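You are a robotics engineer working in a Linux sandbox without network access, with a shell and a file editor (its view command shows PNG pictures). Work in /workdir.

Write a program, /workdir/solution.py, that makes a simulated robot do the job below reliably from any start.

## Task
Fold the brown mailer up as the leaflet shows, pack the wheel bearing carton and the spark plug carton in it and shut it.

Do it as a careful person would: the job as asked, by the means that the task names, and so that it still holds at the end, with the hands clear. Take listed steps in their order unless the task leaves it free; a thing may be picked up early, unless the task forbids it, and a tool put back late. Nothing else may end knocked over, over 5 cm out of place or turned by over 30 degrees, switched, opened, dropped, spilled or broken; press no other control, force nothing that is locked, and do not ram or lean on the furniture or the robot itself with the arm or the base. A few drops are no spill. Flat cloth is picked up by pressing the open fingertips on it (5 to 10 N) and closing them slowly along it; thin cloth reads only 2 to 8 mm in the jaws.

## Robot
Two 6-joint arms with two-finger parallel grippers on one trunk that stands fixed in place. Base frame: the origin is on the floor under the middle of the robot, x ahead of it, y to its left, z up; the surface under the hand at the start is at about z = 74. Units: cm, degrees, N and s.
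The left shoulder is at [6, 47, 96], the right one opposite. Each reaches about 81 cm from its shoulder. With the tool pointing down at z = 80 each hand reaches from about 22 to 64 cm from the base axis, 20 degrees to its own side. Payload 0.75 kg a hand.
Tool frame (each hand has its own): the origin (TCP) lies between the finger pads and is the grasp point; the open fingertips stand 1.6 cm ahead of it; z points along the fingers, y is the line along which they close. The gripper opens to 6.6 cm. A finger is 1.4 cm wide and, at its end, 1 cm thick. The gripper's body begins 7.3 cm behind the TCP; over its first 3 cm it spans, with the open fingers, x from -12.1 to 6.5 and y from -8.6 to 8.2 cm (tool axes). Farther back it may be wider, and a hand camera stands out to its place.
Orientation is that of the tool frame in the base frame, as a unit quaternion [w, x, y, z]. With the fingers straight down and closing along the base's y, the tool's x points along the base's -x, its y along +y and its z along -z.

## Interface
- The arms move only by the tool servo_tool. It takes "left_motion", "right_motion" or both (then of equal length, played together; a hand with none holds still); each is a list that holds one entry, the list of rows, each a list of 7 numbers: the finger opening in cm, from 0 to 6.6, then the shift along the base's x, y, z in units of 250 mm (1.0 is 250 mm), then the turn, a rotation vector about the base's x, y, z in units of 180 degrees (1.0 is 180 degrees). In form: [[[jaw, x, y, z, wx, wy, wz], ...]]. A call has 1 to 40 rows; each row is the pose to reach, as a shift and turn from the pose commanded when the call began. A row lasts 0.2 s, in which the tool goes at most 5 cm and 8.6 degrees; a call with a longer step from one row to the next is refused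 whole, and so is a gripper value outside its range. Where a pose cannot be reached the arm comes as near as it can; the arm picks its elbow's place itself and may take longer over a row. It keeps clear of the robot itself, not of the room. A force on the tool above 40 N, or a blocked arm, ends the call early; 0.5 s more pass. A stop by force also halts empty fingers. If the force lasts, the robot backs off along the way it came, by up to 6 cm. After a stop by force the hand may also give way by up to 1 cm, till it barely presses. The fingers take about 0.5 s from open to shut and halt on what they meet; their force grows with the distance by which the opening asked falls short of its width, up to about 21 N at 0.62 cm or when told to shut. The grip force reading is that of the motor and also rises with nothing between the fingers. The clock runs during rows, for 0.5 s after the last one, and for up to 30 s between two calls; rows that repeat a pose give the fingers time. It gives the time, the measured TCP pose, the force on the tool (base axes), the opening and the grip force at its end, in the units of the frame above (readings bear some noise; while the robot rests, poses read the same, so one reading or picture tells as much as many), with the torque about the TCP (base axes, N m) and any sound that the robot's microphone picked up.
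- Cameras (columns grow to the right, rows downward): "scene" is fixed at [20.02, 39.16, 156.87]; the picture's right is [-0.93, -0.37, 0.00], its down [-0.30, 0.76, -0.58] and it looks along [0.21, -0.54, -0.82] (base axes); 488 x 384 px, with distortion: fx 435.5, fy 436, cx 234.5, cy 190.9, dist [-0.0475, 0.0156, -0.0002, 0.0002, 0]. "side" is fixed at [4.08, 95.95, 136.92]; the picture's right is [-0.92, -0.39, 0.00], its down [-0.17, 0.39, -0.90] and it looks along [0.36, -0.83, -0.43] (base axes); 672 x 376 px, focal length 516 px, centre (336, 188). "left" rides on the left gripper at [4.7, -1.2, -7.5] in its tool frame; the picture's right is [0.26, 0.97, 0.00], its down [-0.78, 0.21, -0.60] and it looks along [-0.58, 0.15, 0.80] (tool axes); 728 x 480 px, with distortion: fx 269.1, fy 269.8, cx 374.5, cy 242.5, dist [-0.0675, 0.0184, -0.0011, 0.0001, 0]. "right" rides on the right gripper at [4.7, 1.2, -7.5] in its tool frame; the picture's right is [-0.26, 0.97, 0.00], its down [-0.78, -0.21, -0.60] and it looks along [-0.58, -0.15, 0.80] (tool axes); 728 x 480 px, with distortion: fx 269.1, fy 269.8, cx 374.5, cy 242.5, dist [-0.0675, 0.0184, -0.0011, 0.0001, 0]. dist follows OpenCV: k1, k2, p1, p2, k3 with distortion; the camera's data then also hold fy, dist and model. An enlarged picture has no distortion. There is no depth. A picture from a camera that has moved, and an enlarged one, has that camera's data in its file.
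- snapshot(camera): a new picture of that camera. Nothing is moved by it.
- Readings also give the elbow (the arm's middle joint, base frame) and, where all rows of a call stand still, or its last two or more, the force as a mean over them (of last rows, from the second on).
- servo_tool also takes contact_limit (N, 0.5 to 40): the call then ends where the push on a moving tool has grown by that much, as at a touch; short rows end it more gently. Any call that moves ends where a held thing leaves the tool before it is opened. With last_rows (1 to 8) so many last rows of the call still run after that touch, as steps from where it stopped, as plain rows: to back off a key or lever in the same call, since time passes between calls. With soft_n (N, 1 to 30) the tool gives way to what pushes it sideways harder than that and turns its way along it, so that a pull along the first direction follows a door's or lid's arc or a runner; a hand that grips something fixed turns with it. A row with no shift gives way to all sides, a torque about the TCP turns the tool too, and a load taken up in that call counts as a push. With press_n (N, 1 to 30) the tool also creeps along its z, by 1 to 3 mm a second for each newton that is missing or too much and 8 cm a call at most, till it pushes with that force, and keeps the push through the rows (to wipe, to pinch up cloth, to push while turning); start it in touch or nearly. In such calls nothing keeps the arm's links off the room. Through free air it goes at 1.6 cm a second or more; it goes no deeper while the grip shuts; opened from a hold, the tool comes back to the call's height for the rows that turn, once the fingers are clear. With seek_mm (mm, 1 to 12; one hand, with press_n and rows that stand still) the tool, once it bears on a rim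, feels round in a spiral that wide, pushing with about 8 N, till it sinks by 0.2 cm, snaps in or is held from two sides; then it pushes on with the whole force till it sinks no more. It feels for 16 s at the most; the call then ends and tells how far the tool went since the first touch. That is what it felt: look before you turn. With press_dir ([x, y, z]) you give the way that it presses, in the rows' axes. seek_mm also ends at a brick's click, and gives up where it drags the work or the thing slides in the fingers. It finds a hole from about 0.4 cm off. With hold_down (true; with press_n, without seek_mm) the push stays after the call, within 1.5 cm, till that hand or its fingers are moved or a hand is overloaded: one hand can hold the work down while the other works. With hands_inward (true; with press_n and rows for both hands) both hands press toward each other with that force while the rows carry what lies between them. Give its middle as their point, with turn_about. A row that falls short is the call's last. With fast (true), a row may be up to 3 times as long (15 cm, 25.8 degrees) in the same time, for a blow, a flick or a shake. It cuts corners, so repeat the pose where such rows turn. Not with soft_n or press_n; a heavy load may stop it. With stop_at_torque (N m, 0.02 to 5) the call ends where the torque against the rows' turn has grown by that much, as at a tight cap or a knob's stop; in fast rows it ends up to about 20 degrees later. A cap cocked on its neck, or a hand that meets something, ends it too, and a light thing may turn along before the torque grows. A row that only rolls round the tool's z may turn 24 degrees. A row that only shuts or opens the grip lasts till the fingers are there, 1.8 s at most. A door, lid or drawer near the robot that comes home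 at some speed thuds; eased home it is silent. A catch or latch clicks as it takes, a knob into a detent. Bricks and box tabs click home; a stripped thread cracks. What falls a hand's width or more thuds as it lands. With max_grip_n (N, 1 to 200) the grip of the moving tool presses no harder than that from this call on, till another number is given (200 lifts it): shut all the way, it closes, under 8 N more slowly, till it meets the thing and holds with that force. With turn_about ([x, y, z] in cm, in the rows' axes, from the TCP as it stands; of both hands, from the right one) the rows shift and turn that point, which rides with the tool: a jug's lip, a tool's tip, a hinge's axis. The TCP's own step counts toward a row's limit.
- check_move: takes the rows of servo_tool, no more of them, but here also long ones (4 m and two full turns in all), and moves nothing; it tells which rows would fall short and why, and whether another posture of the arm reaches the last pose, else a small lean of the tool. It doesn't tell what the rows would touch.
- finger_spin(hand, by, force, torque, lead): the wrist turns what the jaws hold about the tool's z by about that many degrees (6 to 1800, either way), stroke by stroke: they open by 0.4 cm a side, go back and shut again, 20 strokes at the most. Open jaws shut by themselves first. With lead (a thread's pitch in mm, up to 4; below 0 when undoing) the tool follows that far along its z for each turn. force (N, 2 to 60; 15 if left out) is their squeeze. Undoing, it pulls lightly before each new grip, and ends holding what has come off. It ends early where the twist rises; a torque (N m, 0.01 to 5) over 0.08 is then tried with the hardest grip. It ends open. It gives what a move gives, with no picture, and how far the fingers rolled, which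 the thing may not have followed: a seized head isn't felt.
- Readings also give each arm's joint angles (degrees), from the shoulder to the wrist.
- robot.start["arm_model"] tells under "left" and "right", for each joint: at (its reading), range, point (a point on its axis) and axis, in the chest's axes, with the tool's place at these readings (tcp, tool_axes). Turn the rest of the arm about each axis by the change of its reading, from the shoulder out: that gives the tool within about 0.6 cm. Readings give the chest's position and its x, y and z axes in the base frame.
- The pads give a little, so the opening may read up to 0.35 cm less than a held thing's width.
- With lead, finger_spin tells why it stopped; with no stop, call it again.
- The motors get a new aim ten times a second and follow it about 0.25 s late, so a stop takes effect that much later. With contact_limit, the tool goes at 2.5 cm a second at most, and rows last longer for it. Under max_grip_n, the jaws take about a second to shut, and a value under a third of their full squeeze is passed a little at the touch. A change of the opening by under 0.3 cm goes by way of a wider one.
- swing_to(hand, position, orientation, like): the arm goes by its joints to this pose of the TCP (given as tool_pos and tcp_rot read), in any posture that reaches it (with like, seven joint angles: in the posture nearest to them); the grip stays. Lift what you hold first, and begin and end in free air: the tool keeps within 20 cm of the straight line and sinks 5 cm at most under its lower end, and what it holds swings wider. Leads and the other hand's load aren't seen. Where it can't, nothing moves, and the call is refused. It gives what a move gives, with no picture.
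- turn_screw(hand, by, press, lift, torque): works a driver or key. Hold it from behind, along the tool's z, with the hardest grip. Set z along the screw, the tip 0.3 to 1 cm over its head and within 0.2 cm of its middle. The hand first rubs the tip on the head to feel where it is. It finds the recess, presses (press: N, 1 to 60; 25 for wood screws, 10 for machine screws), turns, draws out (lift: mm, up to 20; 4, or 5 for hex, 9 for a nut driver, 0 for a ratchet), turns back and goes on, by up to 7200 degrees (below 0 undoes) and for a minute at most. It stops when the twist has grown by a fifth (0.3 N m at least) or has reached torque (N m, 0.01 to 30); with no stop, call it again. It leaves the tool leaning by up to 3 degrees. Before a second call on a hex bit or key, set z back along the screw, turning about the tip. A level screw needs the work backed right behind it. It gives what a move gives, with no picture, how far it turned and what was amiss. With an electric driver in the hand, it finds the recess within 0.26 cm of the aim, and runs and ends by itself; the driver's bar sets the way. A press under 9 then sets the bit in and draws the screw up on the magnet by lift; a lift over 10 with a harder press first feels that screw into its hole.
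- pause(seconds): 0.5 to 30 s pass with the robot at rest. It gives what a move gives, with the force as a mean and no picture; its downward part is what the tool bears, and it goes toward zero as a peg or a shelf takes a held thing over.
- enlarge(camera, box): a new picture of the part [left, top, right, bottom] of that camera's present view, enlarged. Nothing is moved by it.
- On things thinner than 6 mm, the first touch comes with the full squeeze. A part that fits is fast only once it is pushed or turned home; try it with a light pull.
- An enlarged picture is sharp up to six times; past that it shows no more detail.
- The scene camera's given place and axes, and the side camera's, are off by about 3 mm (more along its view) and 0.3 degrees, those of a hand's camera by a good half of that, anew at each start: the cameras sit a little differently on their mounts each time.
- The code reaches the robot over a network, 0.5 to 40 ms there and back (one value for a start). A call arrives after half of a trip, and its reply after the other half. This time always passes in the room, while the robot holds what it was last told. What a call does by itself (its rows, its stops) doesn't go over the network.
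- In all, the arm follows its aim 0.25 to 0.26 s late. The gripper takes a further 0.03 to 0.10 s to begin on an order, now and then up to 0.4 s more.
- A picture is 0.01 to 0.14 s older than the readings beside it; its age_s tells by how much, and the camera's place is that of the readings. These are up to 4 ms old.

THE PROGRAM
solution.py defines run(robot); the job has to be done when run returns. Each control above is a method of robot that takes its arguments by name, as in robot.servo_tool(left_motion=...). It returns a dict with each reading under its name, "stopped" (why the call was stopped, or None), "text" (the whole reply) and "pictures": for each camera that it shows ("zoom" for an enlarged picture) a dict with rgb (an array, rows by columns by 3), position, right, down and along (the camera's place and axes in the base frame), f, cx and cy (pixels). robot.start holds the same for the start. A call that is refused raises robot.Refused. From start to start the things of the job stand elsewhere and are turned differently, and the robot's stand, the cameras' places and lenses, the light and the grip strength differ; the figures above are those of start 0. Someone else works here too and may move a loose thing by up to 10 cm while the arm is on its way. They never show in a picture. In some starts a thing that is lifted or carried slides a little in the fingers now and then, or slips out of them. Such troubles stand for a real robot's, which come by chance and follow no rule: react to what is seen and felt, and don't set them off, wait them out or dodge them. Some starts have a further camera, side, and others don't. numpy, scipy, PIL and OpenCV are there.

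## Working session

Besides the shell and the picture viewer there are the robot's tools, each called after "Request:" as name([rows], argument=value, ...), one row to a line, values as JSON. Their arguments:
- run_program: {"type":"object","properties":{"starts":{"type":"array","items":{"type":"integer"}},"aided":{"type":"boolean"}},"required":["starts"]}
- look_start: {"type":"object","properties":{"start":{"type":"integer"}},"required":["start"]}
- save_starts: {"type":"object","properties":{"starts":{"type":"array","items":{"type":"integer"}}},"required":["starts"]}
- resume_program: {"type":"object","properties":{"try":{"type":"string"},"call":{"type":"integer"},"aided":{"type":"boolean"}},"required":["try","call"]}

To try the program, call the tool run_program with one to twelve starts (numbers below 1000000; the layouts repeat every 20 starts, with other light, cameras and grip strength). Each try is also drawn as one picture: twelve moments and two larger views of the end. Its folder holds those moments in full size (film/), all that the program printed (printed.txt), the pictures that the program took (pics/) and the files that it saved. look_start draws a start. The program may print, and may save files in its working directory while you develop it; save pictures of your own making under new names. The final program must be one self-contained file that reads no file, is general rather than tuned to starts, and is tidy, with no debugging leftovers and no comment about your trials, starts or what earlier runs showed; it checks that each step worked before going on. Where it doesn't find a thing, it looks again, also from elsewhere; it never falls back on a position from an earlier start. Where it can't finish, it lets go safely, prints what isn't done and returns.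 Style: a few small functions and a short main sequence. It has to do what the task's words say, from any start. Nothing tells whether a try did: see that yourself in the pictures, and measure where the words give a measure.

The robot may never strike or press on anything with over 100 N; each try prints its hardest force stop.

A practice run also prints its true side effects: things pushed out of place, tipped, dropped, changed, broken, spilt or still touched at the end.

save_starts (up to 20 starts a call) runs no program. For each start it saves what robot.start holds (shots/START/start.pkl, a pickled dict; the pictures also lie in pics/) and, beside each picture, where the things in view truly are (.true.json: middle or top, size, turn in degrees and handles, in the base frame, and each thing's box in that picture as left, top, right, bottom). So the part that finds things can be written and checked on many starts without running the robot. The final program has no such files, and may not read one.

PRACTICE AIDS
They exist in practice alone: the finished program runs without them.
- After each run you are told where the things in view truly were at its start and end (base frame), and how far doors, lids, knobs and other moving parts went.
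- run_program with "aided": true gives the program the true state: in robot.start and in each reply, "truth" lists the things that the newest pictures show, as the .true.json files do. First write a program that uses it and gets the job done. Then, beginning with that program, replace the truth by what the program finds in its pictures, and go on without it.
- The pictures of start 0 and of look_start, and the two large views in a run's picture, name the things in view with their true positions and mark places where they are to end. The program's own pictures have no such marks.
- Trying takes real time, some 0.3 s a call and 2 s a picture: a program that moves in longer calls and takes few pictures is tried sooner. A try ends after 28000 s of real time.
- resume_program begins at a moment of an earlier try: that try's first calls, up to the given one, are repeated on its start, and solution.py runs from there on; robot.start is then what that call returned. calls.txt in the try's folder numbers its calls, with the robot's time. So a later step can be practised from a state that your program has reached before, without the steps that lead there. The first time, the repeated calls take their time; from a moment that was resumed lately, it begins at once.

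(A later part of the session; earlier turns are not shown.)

Request:
run_program(starts=[5], aided=true)

```text
start 5: the program ran to its end; ended at 2 s after 16 calls; force stops 0; side effects: none; picture: runs/002_start5/film.png
truly, at the start (base frame, cm): brown mailer middle [37.2, 4.8, 74.1], turned -66.0 degrees; wheel bearing carton middle [26.5, -16.6, 74.8], turned -164.0 degrees; brown mailer inside top [37.6, 4.9, 74.2], turned -66.0 degrees; spark plug carton middle [43.1, -26.2, 75.0], turned 171.0 degrees; brown mailer left outer wall middle [32.6, 15.4, 74.1], turned to -0.0 degrees (shut 90.0, open 0.0); brown mailer left front ear middle [26.3, 11.3, 74.1], turned to -0.0 degrees (shut 90.0, open 0.0); brown mailer left wall top middle [31.3, 18.3, 74.1], turned to -0.0 degrees (shut 90.0, open 0.0); brown mailer left back ear middle [39.8, 17.2, 74.1], turned to 0.0 degrees (shut 90.0, open 0.0); brown mailer front wall middle [30.3, 1.8, 74.1], turned to 0.0 degrees (shut 90.0, open 0.0); brown mailer back wall middle [44.1, 7.8, 74.1], turned to -0.0 degrees (shut 90.0, open 0.0); brown mailer left inner wall middle [30.0, 21.1, 74.1], turned to -0.0 degrees (shut 90.0, open 0.0); brown mailer left lid wing middle [47.0, 19.9, 74.1], turned to 0.0 degrees (shut 90.0, open 0.0); brown mailer lid middle [50.9, 10.8, 74.1], turned to -0.0 degrees (shut 90.0, open 0.0); brown mailer right outer wall middle [41.8, -5.8, 74.1], turned to -0.0 degrees (shut 90.0, open 0.0); brown mailer right front ear middle [34.6, -7.6, 74.1], turned to -0.0 degrees (shut 90.0, open 0.0); brown mailer right inner wall middle [44.4, -11.6, 74.1], turned to -0.0 degrees (shut 90.0, open 0.0)
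truly, at the end (base frame, cm): brown mailer middle [37.2, 4.8, 74.1], turned -66.0 degrees; wheel bearing carton middle [26.5, -16.6, 74.8], turned -164.0 degrees; brown mailer inside top [37.6, 4.9, 74.2], turned -66.0 degrees; spark plug carton middle [43.1, -26.2, 75.0], turned 171.0 degrees; brown mailer left outer wall middle [32.6, 15.4, 74.1], turned to -0.0 degrees (shut 90.0, open 0.0); brown mailer left front ear middle [26.3, 11.3, 74.1], turned to -0.0 degrees (shut 90.0, open 0.0); brown mailer left wall top middle [31.3, 18.3, 74.1], turned to -0.0 degrees (shut 90.0, open 0.0); brown mailer left back ear middle [39.8, 17.2, 74.1], turned to 0.0 degrees (shut 90.0, open 0.0); brown mailer front wall middle [30.3, 1.8, 74.1], turned to 0.0 degrees (shut 90.0, open 0.0); brown mailer back wall middle [44.1, 7.8, 74.1], turned to -0.0 degrees (shut 90.0, open 0.0); brown mailer left inner wall middle [30.0, 21.1, 74.1], turned to -0.0 degrees (shut 90.0, open 0.0); brown mailer left lid wing middle [47.0, 19.9, 74.1], turned to 0.0 degrees (shut 90.0, open 0.0); brown mailer lid middle [50.9, 10.8, 74.1], turned to -0.0 degrees (shut 90.0, open 0.0); brown mailer right outer wall middle [41.8, -5.8, 74.1], turned to -0.0 degrees (shut 90.0, open 0.0); brown mailer right front ear middle [34.6, -7.6, 74.1], turned to -0.0 degrees (shut 90.0, open 0.0); brown mailer right inner wall middle [44.4, -11.6, 74.1], turned to -0.0 degrees (shut 90.0, open 0.0)
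truly, parts that move: brown mailer left outer wall turns from 90 (shut) to 0 (open) degrees: -0 at the start, -0 to -0 on the way, -0 at the end; brown mailer left front ear turns from 90 (shut) to 0 (open) degrees: -0 at the start, -0 to -0 on the way, -0 at the end; brown mailer left wall top turns from 90 (shut) to 0 (open) degrees: -0 at the start, -0 to -0 on the way, -0 at the end; brown mailer left back ear turns from 90 (shut) to 0 (open) degrees: 0 at the start, 0 to 0 on the way, 0 at the end; brown mailer front wall turns from 90 (shut) to 0 (open) degrees: 0 at the start, 0 to 0 on the way, 0 at the end; brown mailer back wall turns from 90 (shut) to 0 (open) degrees: -0 at the start, -0 to -0 on the way, -0 at the end; brown mailer left inner wall turns from 90 (shut) to 0 (open) degrees: -0 at the start, -0 to -0 on the way, -0 at the end; brown mailer left lid wing turns from 90 (shut) to 0 (open) degrees: 0 at the start, 0 to 0 on the way, 0 at the end
': [43.1, -26.2, 75.0], 'size': [8.8, 2.2, 2.0], 'yaw': 171.0, 'tilt': 0, 'foot_top_z': [74.0, 76.0]}, {'name': 'brown mailer left outer wall', 'centre': [32.6, 15.4, 74.1], 'moves': 'turns', 'axis': [0.92, 0.4, 0.0], 'pivot': [33.8, 12.6, 74.1], 'now': -0.0, 'shut_open': [90.0, 0.0]}, {'name': 'brown mailer left front ear', 'centre': [26.3, 11.3, 74.1], 'handles': [[26.1, 12.7, 74.1]], 'moves': 'turns', 'axis': [0.92, 0.4, 0.0], 'pivot': [26.9, 9.4, 74.1], 'now': -0.0, 'shut_open': [90.0, 0.0]}, {'name': 'brown mailer left wall top', 'centre': [31.3, 18.3, 74.1], 'moves': 'turns', 'axis': [0.92, 0.4, 0.0], 'pivot': [31.4, 18.0, 74.1], 'now': -0.0, 'shut_open': [90.0, 0.0]}, {'name': 'brown mailer left back ear', 'centre': [39.8, 17.2, 74.1], 'handles': [[38.9, 18.3, 74.1]], 'moves': 'turns', 'axis': [0.92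, 0.4, 0.0], 'pivot': [40.8, 15.5, 74.1], 'now': 0.0, 'shut_open': [90.0, 0.0]}, {'name': 'brown mailer front wall', 'centre': [30.3, 1.8, 74.1], 'moves': 'turns', 'axis': [-0.4, 0.92, 0.0], 'pivot': [33.0, 2.9, 74.1], 'now': 0.0, 'shut_open': [90.0, 0.0]}, {'name': 'brown mailer back wall', 'centre': [44.1, 7.8, 74.1], 'moves': 'turns', 'axis': [0.4, -0.92, 0.0], 'pivot': [41.4, 6.6, 74.1], 'now': -0.0, 'shut_open': [90.0, 0.0]}, {'name': 'brown mailer left inner wall', 'centre': [30.0, 21.1, 74.1], 'handles': [[29.2, 23.1, 74.1]], 'moves': 'turns', 'axis': [0.92, 0.4, 0.0], 'pivot': [31.2, 18.5, 74.1], 'now': -0.0, 'shut_open': [90.0, 0.0]}, {'name': 'brown mailer left lid wing', 'centre': [47.0, 19.9, 74.1], 'handles': [[46.9, 22.2, 74.1]], 'moves': 'turns', 'axis': [0.92, 0.4, 0.0], 'pivot': [47.7, 17.9, 74.1], 'now': 0.0, 'shut_open': [90.0, 0.0]}, {'name': 'brown mailer lid', 'centre': [50.9, 10.8, 74.1], 'moves': 'turns', 'axis': [0.4, -0.92, 0.0], 'pivot': [46.8, 9.0, 74.1], 'now': -0.0, 'shut_open': [90.0, 0.0]}, {'name': 'brown mailer right outer wall', 'centre': [41.8, -5.8, 74.1], 'moves': 'turns', 'axis': [-0.92, -0.4, 0.0], 'pivot': [40.6, -3.1, 74.1], 'now': -0.0, 'shut_open': [90.0, 0.0]}, {'name': 'brown mailer right front ear', 'centre': [34.6, -7.6, 74.1], 'handles': [[35.5, -8.8, 74.1]], 'moves': 'turns', 'axis': [-0.92, -0.4, 0.0], 'pivot': [33.6, -5.9, 74.1], 'now': -0.0, 'shut_open': [90.0, 0.0]}, {'name': 'brown mailer right inner wall', 'centre': [44.4, -11.6, 74.1], 'handles': [[45.2, -13.5, 74.1]], 'moves': 'turns', 'axis': [-0.92, -0.4, 0.0], 'pivot': [43.2, -8.9, 74.1], 'now': -0.0, 'shut_open': [90.0, 0.0]}], 'pictures': {}}
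```

```bash
cd /workdir; ls -R runs | head -80; cut -c1-400 runs/002_start5/printed.txt | head -80; cat runs/002_start5/calls.txt
```

```text
runs:
002_start5

runs/002_start5:
calls.txt
film
film.png
pics
printed.txt
solution.py
truth.pkl

runs/002_start5/film:
00_0s.png
01_0s.png
02_0s.png
03_0s.png
04_0s.png
05_0s.png
06_2s.png
07_2s.png
08_2s.png
09_2s.png
10_2s.png
11_2s.png

runs/002_start5/pics:
000_left.json
000_left.png
000_right.json
000_right.png
000_scene.json
000_scene.png
000_side.json
000_side.png
001_zoom.json
001_zoom.png
002_zoom.json
002_zoom.png
003_zoom.json
003_zoom.png
004_zoom.json
004_zoom.png
005_zoom.json
005_zoom.png
006_zoom.json
006_zoom.png
007_zoom.json
007_zoom.png
008_zoom.json
008_zoom.png
009_zoom.json
009_zoom.png
010_zoom.json
010_zoom.png
011_zoom.json
011_zoom.png
012_zoom.json
012_zoom.png
014_zoom.json
014_zoom.png
015_left.json
015_left.png
['Refused', '_answer', '_n', 'start']
[
{
"name": "brown mailer",
"centre": [
37.2,
4.8,
74.1
],
"size": [
17.1,
9.2,
0.2
],
"yaw": -66.0,
dict_keys(['stopped', 'text', '2.01 times; it has an f, cx and cy of its own', 'truth', 'pictures'])
t: 2.3
left_tool_pos: [33.78, 10.97, 105.06]
left_tcp_rot: [-0.002, 0.001, 1.0, 0.004]
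left_force: [-2.9, 4.9, -3.6]
left_mean force: [-1.42, 2.27, -1.81]
left_torque: [-0.31, -0.09, -0.03]
left_opening: 0.0
left_finger_force: 26.3
left_joint angles: [52.4, 19.9, 0.0, 64.6, -0.1, 96.1, 52.3]
left_elbow: [15.64, 34.42, 122.48]
right_tool_pos: [34.45, -23.66, 106.7]
right_tcp_rot: [-0.005, 0.0, 1.0, -0.003]
right_force: [1.0, 1.8, 2.2]
right_mean force: [1.29, 1.55, 1.82]
right_torque: [-0.09, 0.04, -0.04]
right_opening: 6.58
right_finger_force: 0.1
right_joint angles: [39.3, 2.1, 0.0, 86.2, 0.1, 92.4, 39.2]
right_elbow: [11.38, -42.5, 125.62]
left joints allow a turn about the tool's z of: [220.0, -120.0]
chest position: [0.01, 0.0, 95.98]
chest axes: [[1.0, 0.0, 0.0], [0.0, 1.0, 0.0], [0.0, 0.0, 1.0]] dict_keys(['stopped', 'text', 't', 'left_tool_pos', 'left_tcp_rot', 'left_force', 'left_mean force', 'left_torque', 'left_opening', 'left_finger_force', 'left_joint angles', 'left_elbow', 'right_tool_pos', 'right_tcp_rot', 'right_force', 'right_mean force', 'right_torque', 'right_opening', 'right_finger_force', 'right_joint angles', '
taken dict_keys(['stopped', 'text', 'taken', 'truth', 'pictures']) dict_keys(['left'])
{'stopped': None, 'text': 'left hand would fall short: row 1 (row 1: the arm is stretched; short by 9.7 cm and 0.0 degrees; no clear posture reaches the last pose from here; it does with the tool turned by [-21.0, -21.0, 0.0] degrees about the base axes)', 'left hand would fall short': 'row 1 (row 1: the arm is stretched; short by 9.7 cm and 0.0 degrees; no clear posture reaches the last pose from
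1 0.1 s enlarge
2 0.1 s enlarge
3 0.2 s enlarge
4 0.2 s enlarge
5 0.3 s enlarge
6 0.3 s enlarge
7 0.3 s enlarge
8 0.4 s enlarge
9 0.4 s enlarge
10 0.5 s enlarge
11 0.5 s enlarge
12 0.6 s enlarge
13 2.3 s servo_tool
14 2.3 s enlarge
15 2.4 s snapshot
16 2.4 s check_move
```

View /workdir/runs/002_start5/film.png

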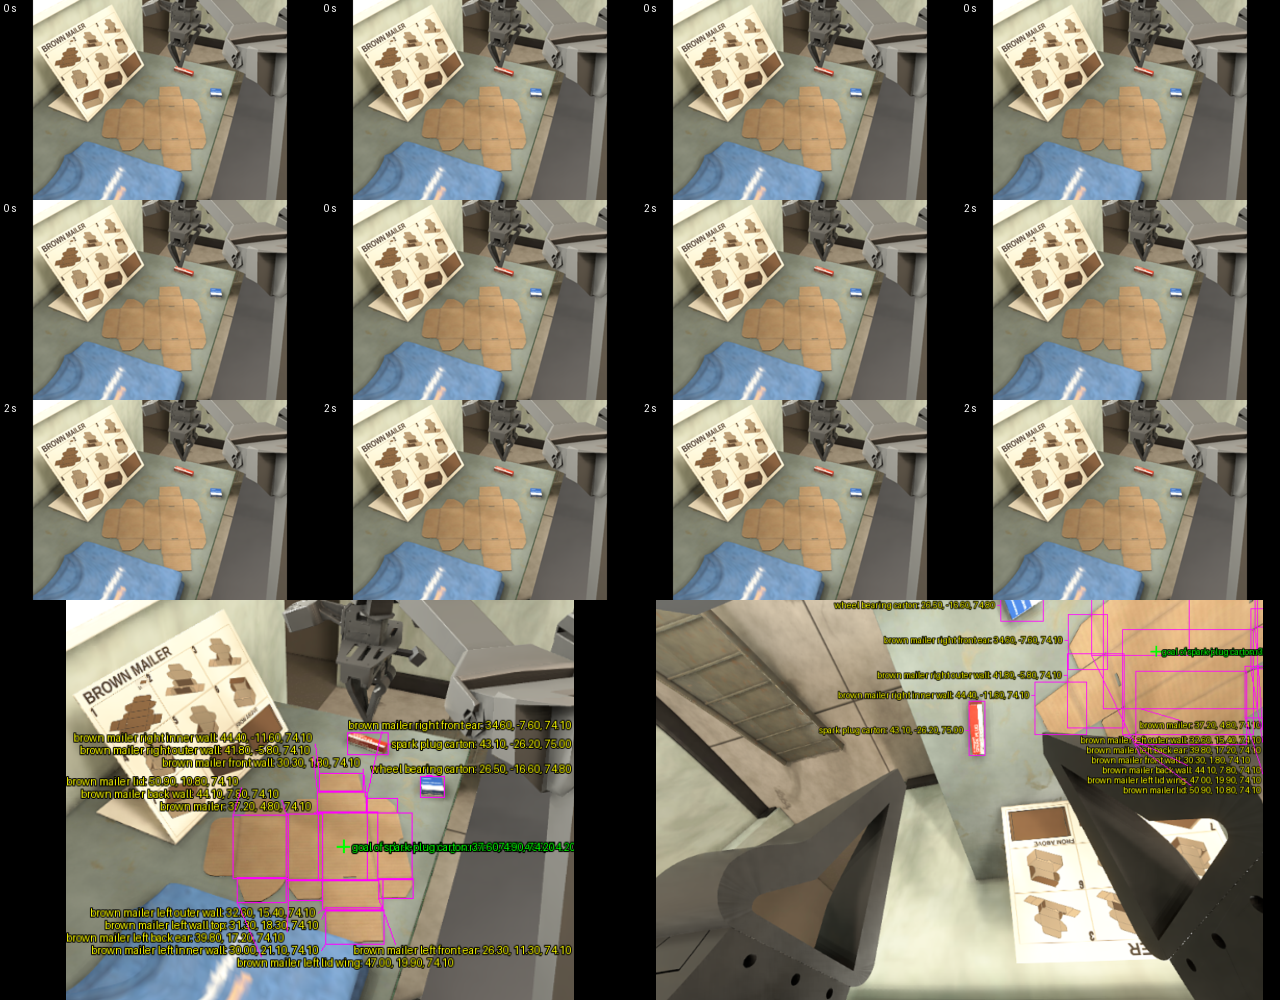

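```bash
cd /workdir; python3 -c "
import cv2,numpy as np
ims=[cv2.imread(f'runs/002_start5/pics/{i:03d}_zoom.png') for i in range(1,13)]+[cv2.imread('runs/002_start5/pics/014_zoom.png')]
print([i.shape for i in ims])
ims=[cv2.resize(i,(488,384)) for i in ims[:12]]
cv2.imwrite('pics/z.png',np.vstack([np.hstack(ims[i*4:i*4+4]) for i in range(3)]))
"; cat runs/002_start5/pics/002_zoom.json
```

```text
[(385, 488, 3), (385, 488, 3), (385, 488, 3), (385, 488, 3), (385, 488, 3), (385, 488, 3), (385, 488, 3), (385, 488, 3), (385, 488, 3), (385, 488, 3), (385, 488, 3), (385, 488, 3), (385, 488, 3)]
{"position": [17.99, 68.87, 139.93], "right": [-0.9252, -0.3794, 0.0], "down": [-0.2414, 0.5887, -0.7715], "along": [0.2927, -0.7138, -0.6363], "f": 2999.0, "cx": 1294.3, "cy": 679.0, "age_s": 0.04}
```

View /workdir/pics/z.png

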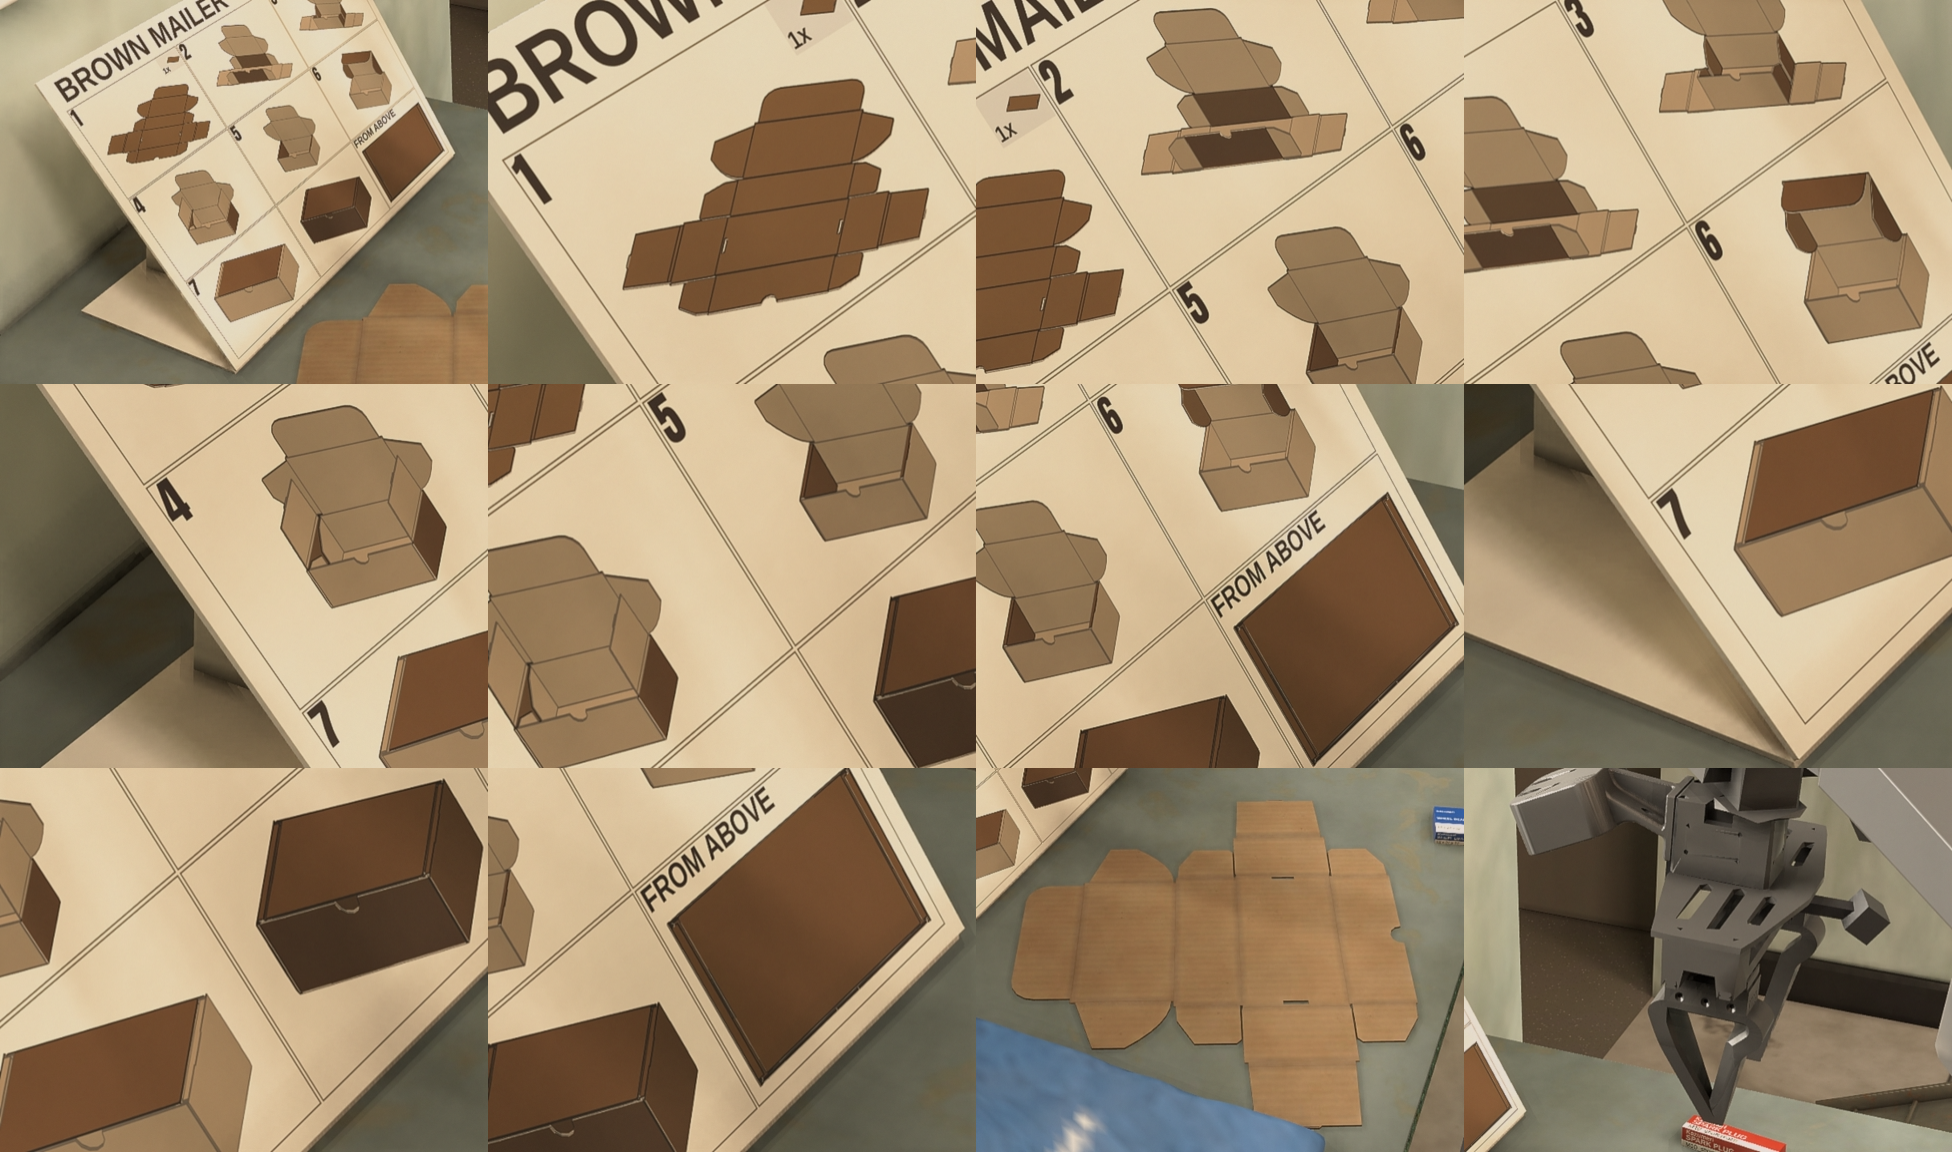

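```bash
cd /workdir; python3 -c "import numba" ; python3 -c "import matplotlib"; python3 -c "import mujoco"; which gcc g++ cc; python3 -c "import numpy,scipy,cv2;print(numpy.__version__,scipy.__version__,cv2.__version__)"; cat > geo.py <<'E'
import json,glob,numpy as np,collections
acc=collections.defaultdict(list)
for s in range(20):
    T={}
    for f in glob.glob(f'/workdir/shots/{s}/pics/*.true.json'):
        for t in json.load(open(f))['things']: T[t['name']]=t
    m=T['brown mailer']; c=np.array(m['centre'][:2]); 
    yaw=np.radians(m['yaw'])
    if 'brown mailer left inner wall' in T and 'brown mailer right inner wall' in T:
        d=np.array(T['brown mailer right inner wall']['centre'])-T['brown mailer left inner wall']['centre']; yaw=np.arctan2(d[1],d[0])
    R=np.array([[np.cos(yaw),np.sin(yaw)],[-np.sin(yaw),np.cos(yaw)]])
    for n,t in T.items():
        if 'pivot' in t:
            acc[n].append(np.r_[R@(np.array(t['centre'][:2])-c),R@(np.array(t['pivot'][:2])-c),R@(np.array(t.get('handles',[[np.nan]*3])[0][:2])-c),t['shut_open']])
for n in sorted(acc): print(n,len(acc[n]),np.round(np.mean(acc[n],0),2))
E
python3 geo.py
cat > solution.py <<'E'
import numpy as np, json, pickle
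def run(robot):
    for x in (140,200,260):
        for y in (170,220,270):
            robot.enlarge(camera='scene',box=[x,y,x+90,y+71])
E
```

```text
2.3.5 1.16.1 4.12.0
brown mailer back wall 20 [ 0.    7.55  0.    4.6    nan   nan 90.    0.  ]
brown mailer front wall 20 [ 0.00e+00 -7.51e+00  1.00e-02 -4.60e+00       nan       nan  9.00e+01
  0.00e+00]
brown mailer left back ear 17 [-10.32   7.38  -8.35   7.61 -11.72   7.01  90.     0.  ]
brown mailer left front ear 20 [-10.31  -7.37  -8.34  -7.59 -11.73  -7.    90.     0.  ]
brown mailer left inner wall 14 [-1.784e+01 -2.000e-02 -1.496e+01 -3.000e-02 -1.997e+01 -2.000e-02
  9.000e+01  0.000e+00]
brown mailer left lid wing 8 [ -9.94  15.03  -7.78  14.89 -12.06  15.86  90.     0.  ]
brown mailer left outer wall 19 [-11.54  -0.    -8.56  -0.      nan    nan  90.     0.  ]
brown mailer left wall top 15 [-14.73  -0.   -14.46  -0.      nan    nan  90.     0.  ]
brown mailer lid 13 [2.000e-02 1.498e+01 1.000e-02 1.051e+01       nan       nan 9.000e+01
 0.000e+00]
brown mailer right back ear 18 [10.32  7.36  8.35  7.6  11.75  7.   90.    0.  ]
brown mailer right front ear 16 [10.34 -7.36  8.34 -7.59 11.75 -6.98 90.    0.  ]
brown mailer right inner wall 14 [ 1.783e+01 -2.000e-02  1.495e+01 -1.000e-02  1.997e+01 -2.000e-02
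  9.000e+01  0.000e+00]
brown mailer right lid wing 9 [ 9.96 15.01  7.76 14.87 12.06 15.86 90.    0.  ]
brown mailer right outer wall 18 [11.55  0.    8.59  0.     nan   nan 90.    0.  ]
brown mailer right wall top 15 [1.474e+01 1.000e-02 1.449e+01 0.000e+00       nan       nan 9.000e+01
 0.000e+00]
brown mailer tuck flap 4 [-0.000e+00  2.209e+01 -1.000e-02  1.946e+01 -3.000e-02  2.392e+01
  9.000e+01  0.000e+00]Traceback (most recent call last):
  File "<string>", line 1, in <module>
    import numba
ModuleNotFoundError: No module named 'numba'
Traceback (most recent call last):
  File "<string>", line 1, in <module>
    import matplotlib
ModuleNotFoundError: No module named 'matplotlib'
which: no gcc in (/usr/local/sbin:/usr/local/bin:/usr/sbin:/usr/bin:/sbin:/bin)
which: no g++ in (/usr/local/sbin:/usr/local/bin:/usr/sbin:/usr/bin:/sbin:/bin)
which: no cc in (/usr/local/sbin:/usr/local/bin:/usr/sbin:/usr/bin:/sbin:/bin)
```

Request:
run_program(starts=[13], aided=true)

```text
start 13: the program ran to its end; ended at 0 s after 9 calls; force stops 0; side effects: none; picture: runs/003_start13/film.png
truly, at the start (base frame, cm): brown mailer middle [36.0, 2.7, 74.1], turned -107.0 degrees; wheel bearing carton middle [29.5, -20.9, 74.8], turned -135.0 degrees; brown mailer inside top [36.3, 2.6, 74.2], turned -107.0 degrees; spark plug carton middle [46.1, -25.8, 75.0], turned 113.0 degrees; brown mailer front wall middle [28.8, 4.9, 74.1], turned to 0.0 degrees (shut 90.0, open 0.0); brown mailer left front ear middle [31.9, 14.7, 74.1], turned to -0.0 degrees (shut 90.0, open 0.0); brown mailer right inner wall middle [30.8, -14.4, 74.1], turned to -0.0 degrees (shut 90.0, open 0.0); brown mailer left outer wall middle [39.3, 13.7, 74.1], turned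 to -0.0 degrees (shut 90.0, open 0.0); brown mailer right front ear middle [25.9, -5.1, 74.1], turned to -0.0 degrees (shut 90.0, open 0.0); brown mailer right lid wing middle [47.5, -11.2, 74.1], turned to 0.0 degrees (shut 90.0, open 0.0); brown mailer right wall top middle [31.7, -11.4, 74.1], turned to -0.0 degrees (shut 90.0, open 0.0); brown mailer left wall top middle [40.2, 16.8, 74.1], turned to -0.0 degrees (shut 90.0, open 0.0); brown mailer right back ear middle [40.0, -9.3, 74.1], turned to 0.0 degrees (shut 90.0, open 0.0); brown mailer back wall middle [43.2, 0.5, 74.1], turned to -0.0 degrees (shut 90.0, open 0.0); brown mailer right outer wall middle [32.6, -8.4, 74.1], turned to -0.0 degrees (shut 90.0, open 0.0); brown mailer left inner wall middle [41.1, 19.8, 74.1], turned to -0.0 degrees (shut 90.0, open 0.0)
truly, at the end (base frame, cm): brown mailer middle [36.0, 2.7, 74.1], turned -107.0 degrees; wheel bearing carton middle [29.5, -20.9, 74.8], turned -135.0 degrees; brown mailer inside top [36.3, 2.6, 74.2], turned -107.0 degrees; spark plug carton middle [46.1, -25.8, 75.0], turned 113.0 degrees; brown mailer front wall middle [28.8, 4.9, 74.1], turned to 0.0 degrees (shut 90.0, open 0.0); brown mailer left front ear middle [31.9, 14.7, 74.1], turned to -0.0 degrees (shut 90.0, open 0.0); brown mailer right inner wall middle [30.8, -14.4, 74.1], turned to -0.0 degrees (shut 90.0, open 0.0); brown mailer left outer wall middle [39.3, 13.7, 74.1], turned to -0.0 degrees (shut 90.0, open 0.0); brown mailer right front ear middle [25.9, -5.1, 74.1], turned to -0.0 degrees (shut 90.0, open 0.0); brown mailer right lid wing middle [47.5, -11.2, 74.1], turned to 0.0 degrees (shut 90.0, open 0.0); brown mailer right wall top middle [31.7, -11.4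, 74.1], turned to -0.0 degrees (shut 90.0, open 0.0); brown mailer left wall top middle [40.2, 16.8, 74.1], turned to -0.0 degrees (shut 90.0, open 0.0); brown mailer right back ear middle [40.0, -9.3, 74.1], turned to 0.0 degrees (shut 90.0, open 0.0); brown mailer back wall middle [43.2, 0.5, 74.1], turned to -0.0 degrees (shut 90.0, open 0.0); brown mailer right outer wall middle [32.6, -8.4, 74.1], turned to -0.0 degrees (shut 90.0, open 0.0); brown mailer left inner wall middle [41.1, 19.8, 74.1], turned to -0.0 degrees (shut 90.0, open 0.0)
truly, parts that move: brown mailer front wall turns from 90 (shut) to 0 (open) degrees: 0 at the start, 0 to 0 on the way, 0 at the end; brown mailer left front ear turns from 90 (shut) to 0 (open) degrees: -0 at the start, -0 to -0 on the way, -0 at the end; brown mailer right inner wall turns from 90 (shut) to 0 (open) degrees: -0 at the start, -0 to -0 on the way, -0 at the end; brown mailer left outer wall turns from 90 (shut) to 0 (open) degrees: -0 at the start, -0 to -0 on the way, -0 at the end; brown mailer right front ear turns from 90 (shut) to 0 (open) degrees: -0 at the start, -0 to -0 on the way, -0 at the end; brown mailer right lid wing turns from 90 (shut) to 0 (open) degrees: 0 at the start, 0 to 0 on the way, 0 at the end; brown mailer right wall top turns from 90 (shut) to 0 (open) degrees: -0 at the start, -0 to -0 on the way, -0 at the end; brown mailer left wall top turns from 90 (shut) to 0 (open) degrees: -0 at the start, -0 to -0 on the way, -0 at the end
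```

```bash
cd /workdir; cat > rect.py <<'E'
import json,cv2,numpy as np
S=32
U,V=np.meshgrid(np.arange(-23*S,23*S)/S,np.arange(27*S,-13*S,-1)/S)
yaw=np.arctan2(-14.4-19.8,30.8-41.1)
X=35.97+U*np.cos(yaw)-V*np.sin(yaw);Y=2.69+U*np.sin(yaw)+V*np.cos(yaw)
out=np.zeros(U.shape+(3,),np.uint8)
for i in range(1,10):
    c=json.load(open(f'runs/003_start13/pics/{i:03d}_zoom.json'));im=cv2.imread(f'runs/003_start13/pics/{i:03d}_zoom.png')
    d=np.stack([X,Y,X*0+74.2],-1)-c['position']
    z=d@c['along'];px=(d@c['right']/z*c['f']+c['cx']).astype('f');py=(d@c['down']/z*c['f']+c['cy']).astype('f')
    m=(px>1)&(py>1)&(px<im.shape[1]-2)&(py<im.shape[0]-2)
    out[m]=cv2.remap(im,px,py,1)[m]
cv2.imwrite('pics/rect0.png',out)
for u in range(-22,23,2):
    cv2.putText(out,str(u),((u+23)*S,15),0,.5,(0,0,255))
    for v in range(-12,27,2):
        cv2.circle(out,((u+23)*S,(27-v)*S),2,(0,0,255),-1)
        if u==-22: cv2.putText(out,str(v),(0,(27-v)*S),0,.5,(0,0,255))
cv2.imwrite('pics/rect.png',out)
E
python3 rect.py
```

```text
(no output)
```

View /workdir/pics/rect.png

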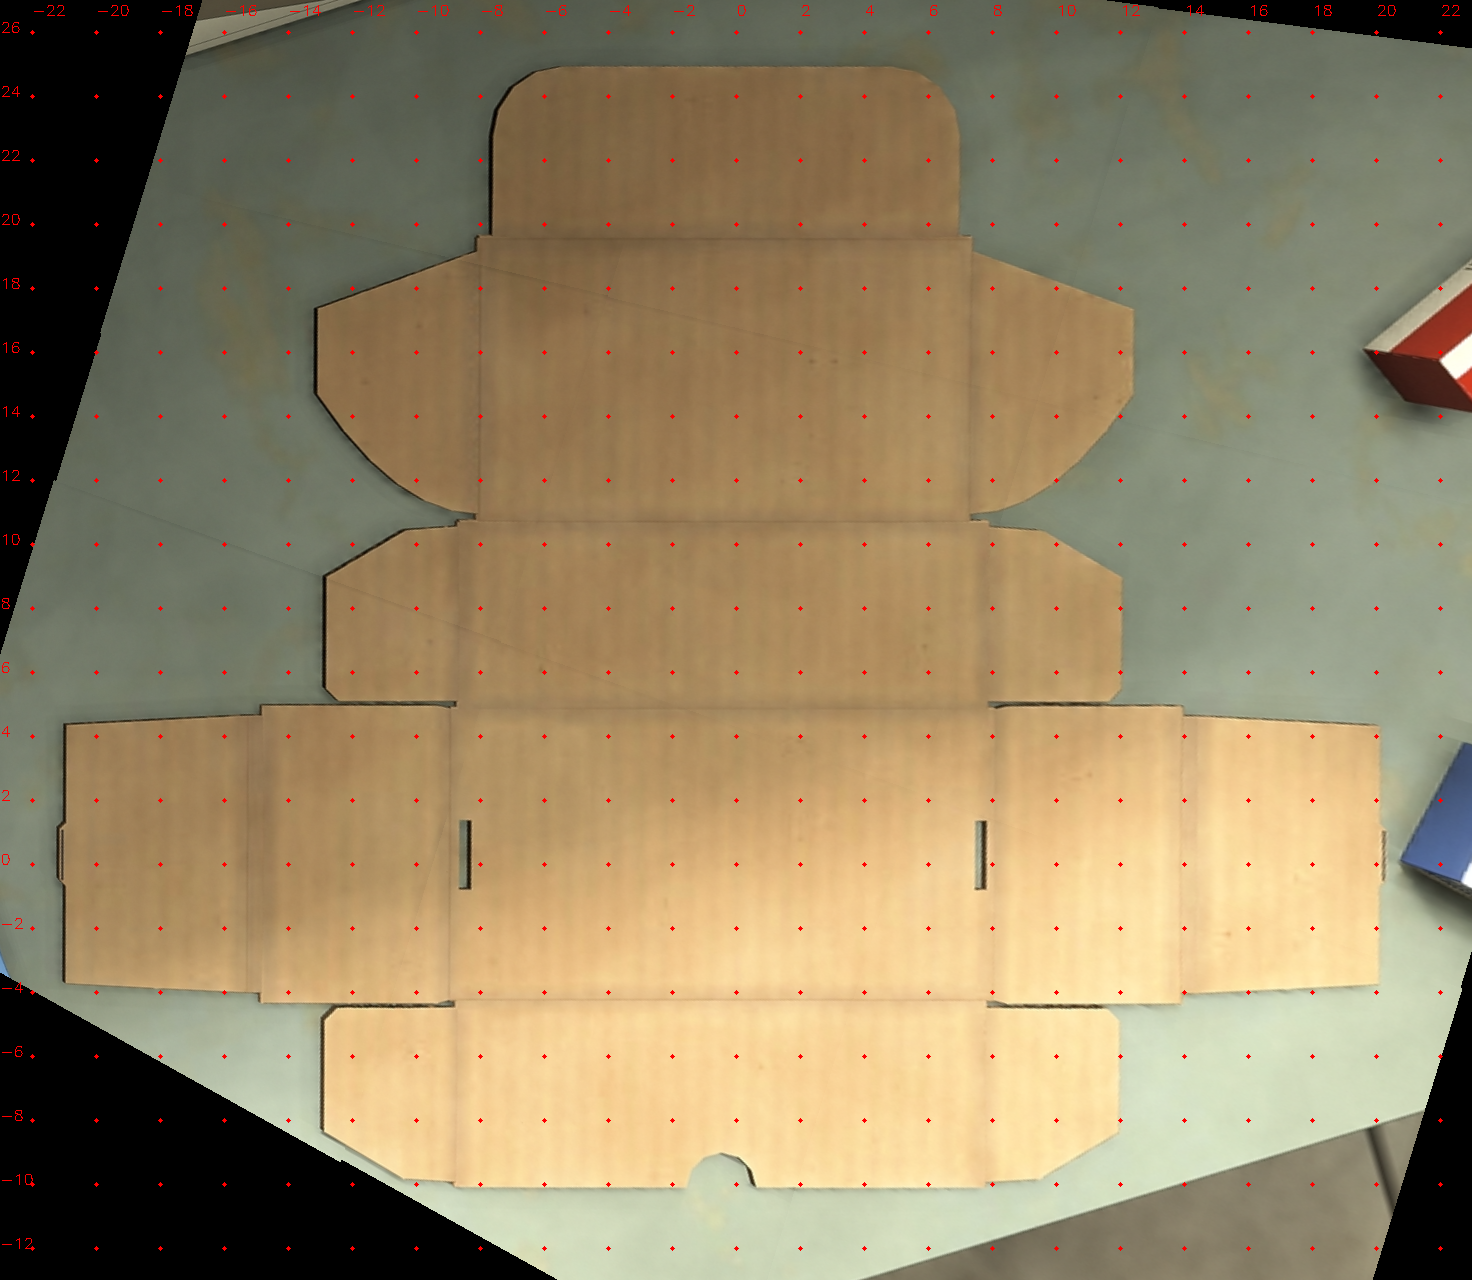

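```bash
cd /workdir; mkdir -p dev; cat > dev/base.py <<'E'
import numpy as np, json, pickle, cv2
from scipy.spatial.transform import Rotation as Rot
np.set_printoptions(precision=2,suppress=True,linewidth=200)
A=np.array
def unit(v):
    v=A(v,float); return v/np.linalg.norm(v)
def rv(v): return Rot.from_rotvec(v,degrees=True).as_matrix()
def vr(R): return Rot.from_matrix(R).as_rotvec(degrees=True)
def frame(z,y):
    z=unit(z); y=unit(A(y,float)-z*np.dot(y,z)); return np.c_[np.cross(y,z),y,z]
def framex(z,x):
    z=unit(z); x=unit(A(x,float)-z*np.dot(x,z)); return np.c_[x,np.cross(z,x),z]
class Bot:
    def __init__(s,robot):
        s.robot=robot; s.r=robot.start; s.n=0
        s.cmd={h:s.pose(h) for h in('left','right')}
        s.jaw={h:float(np.clip(s.r[h+'_opening'],0,6.6)) for h in s.cmd}
    def pose(s,h):
        w,x,y,z=s.r[h+'_tcp_rot']; return A(s.r[h+'_tool_pos']),Rot.from_quat([x,y,z,w]).as_matrix()
    def go(s,step=2.0,hold=0,**kw):
        """left/right: list of (p,R,jaw) waypoints (None keeps)"""
        paths={}
        for h in('left','right'):
            w=kw.pop(h,None)
            if w is None: continue
            if isinstance(w,tuple): w=[w]
            cur=(*s.cmd[h],s.jaw[h]); L=[cur]
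            for q in w:
                q=tuple(q)+(None,)*(3-len(q))
                cur=tuple(c if a is None else (A(a,float) if i<2 else a) for i,(a,c) in enumerate(zip(q,cur))); L.append(cur)
            paths[h]=L
        n=max(map(len,paths.values()))
        for L in paths.values(): L+= [L[-1]]*(n-len(L))
        rows={h:[] for h in paths}
        for i in range(n-1):
            k=int(np.ceil(max(max(np.linalg.norm(L[i+1][0]-L[i][0])/step,np.linalg.norm(vr(L[i+1][1]@L[i][1].T))/7.5,1e-3) for L in paths.values())))
            for h,L in paths.items():
                a,b=L[i],L[i+1]; d=vr(b[1]@a[1].T)
                for t in np.arange(1,k+1)/k: rows[h].append((a[0]+t*(b[0]-a[0]),rv(d*t)@a[1],a[2]+t*(b[2]-a[2])))
        for h in rows: rows[h]+=[rows[h][-1]]*hold
        N=len(next(iter(rows.values())))
        for i in range(0,N,40):
            a={}
            for h,L in rows.items():
                p0,R0=s.cmd[h]
                a[h+'_motion']=[[[float(j),*((p-p0)/25).tolist(),*(vr(R@R0.T)/180).tolist()] for p,R,j in L[i:i+40]]]
            s.r=s.robot.servo_tool(**a,**kw)
            for h,L in rows.items():
                p,R,j=L[i:i+40][-1]; s.cmd[h]=(p,R); s.jaw[h]=j
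            if s.r['stopped'] or 'press_n' in kw or 'soft_n' in kw:
                if s.r['stopped']: print('STOP',s.r['stopped'])
                for h in rows: s.cmd[h]=s.pose(h)
                break
        return s.r
    def show(s,tag,hs=('left','right')):
        o=tag+' t%.0f'%s.r['t']
        for h in hs:
            p,R=s.pose(h); o+=f" |{h[0]} {p} e{p-s.cmd[h][0]} r{np.round(vr(R@s.cmd[h][1].T),1)} F{A(s.r[h+'_force'])} j{s.r[h+'_opening']}"
        print(o)
    def zoom(s,cam,P,rad):
        c=s.robot.start['pictures'][cam] if cam in s.robot.start['pictures'] else s.robot.snapshot(camera=cam)['pictures'][cam]
        s.robot.start['pictures'][cam]=c
        d=A(P)-c['position']; z=d@c['along']; x=d@c['right']/z*c['f']+c['cx']; y=d@c['down']/z*c['f']+c['cy']; r=rad/z*c['f']
        H,W=c['rgb'].shape[:2]
        b=[max(0,x-r*W/H),max(0,y-r),min(W,x+r*W/H),min(H,y+r)]
        return s.robot.enlarge(camera=cam,box=[int(v) for v in b])
E
cat > dev/e1.py <<'E'
def run(robot):
    b=Bot(robot); c=robot.start['pictures']['scene']
    P=A([42,16,95.]); v=unit(P-c['position']); z=unit(A([0,0,-1.])+v*v[2]); 
    b.go(right=([35,-35,100],),step=4)
    for y,j in ((np.cross(v,z),6.6),(np.cross(v,z),0),(-v,0),(-np.cross(v,z),2.0)):
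        if np.allclose(y,np.cross(v,z)) : pass
        R=frame(z,-y if not np.allclose(y,-v) else v)
        b.go(left=(P,R,j),step=4,hold=3); b.show('pose',['left']); print(b.r['left_joint angles'])
        b.zoom('scene',P-z*5,11); b.zoom('scene',P,4)
        robot.snapshot(camera='left')
    R=frame([0.4,-0.4,-1],[1,1,0]);P=A([35,3,85.])
    b.go(left=(P,R,0),step=4); b.show('a',['left'])
    for ax in range(3):
        for d in (0.3,0.6,1,2,1,0.5,0,-0.5,-1,0):
            b.go(left=(P+np.eye(3)[ax]*d,)); b.show(f'{ax} {d}',['left'])
E
cat > mk.sh <<'E'
#!/bin/bash
cd /workdir; (for f in "$@"; do cat dev/$f.py; done) > solution.py; python3 -m py_compile solution.py
E
chmod +x mk.sh; ./mk.sh base e1
cat > mont.py <<'E'
import sys,glob,cv2,numpy as np,os
# mont.py [run] pattern cols width [start end]
a=sys.argv[1:]
run=sorted(glob.glob('/workdir/runs/*'),key=lambda s:int(os.path.basename(s).split('_')[0]))[-1] if a[0]=='-' else glob.glob(f'/workdir/runs/{a[0]}_*')[0]
fs=sorted(f for p in a[1].split(',') for f in glob.glob(f'{run}/{p}.png')+glob.glob(f'{run}/{p}.jpg')); fs=[f for f in fs if '/000_' not in f]
cols=int(a[2]);W=int(a[3])
if len(a)>4: fs=eval('fs['+a[4]+']')
ims=[]
for f in fs:
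    im=cv2.imread(f); s=min(W/im.shape[1],W*.79/im.shape[0]); im=cv2.resize(im,None,fx=s,fy=s,interpolation=cv2.INTER_AREA if s<1 else cv2.INTER_CUBIC)
    cv2.putText(im,os.path.basename(f)[:-4],(4,16),0,.5,(0,255,255),1); ims.append(im)
H=max(i.shape[0] for i in ims)
out=np.zeros((H*((len(ims)+cols-1)//cols),W*cols,3),np.uint8)
for k,i in enumerate(ims): out[k//cols*H:k//cols*H+i.shape[0],k%cols*W:k%cols*W+i.shape[1]]=i[:,:W]
cv2.imwrite('/workdir/pics/m.png',out); print(run,len(fs),out.shape)
E
```

```text
(no output)
```

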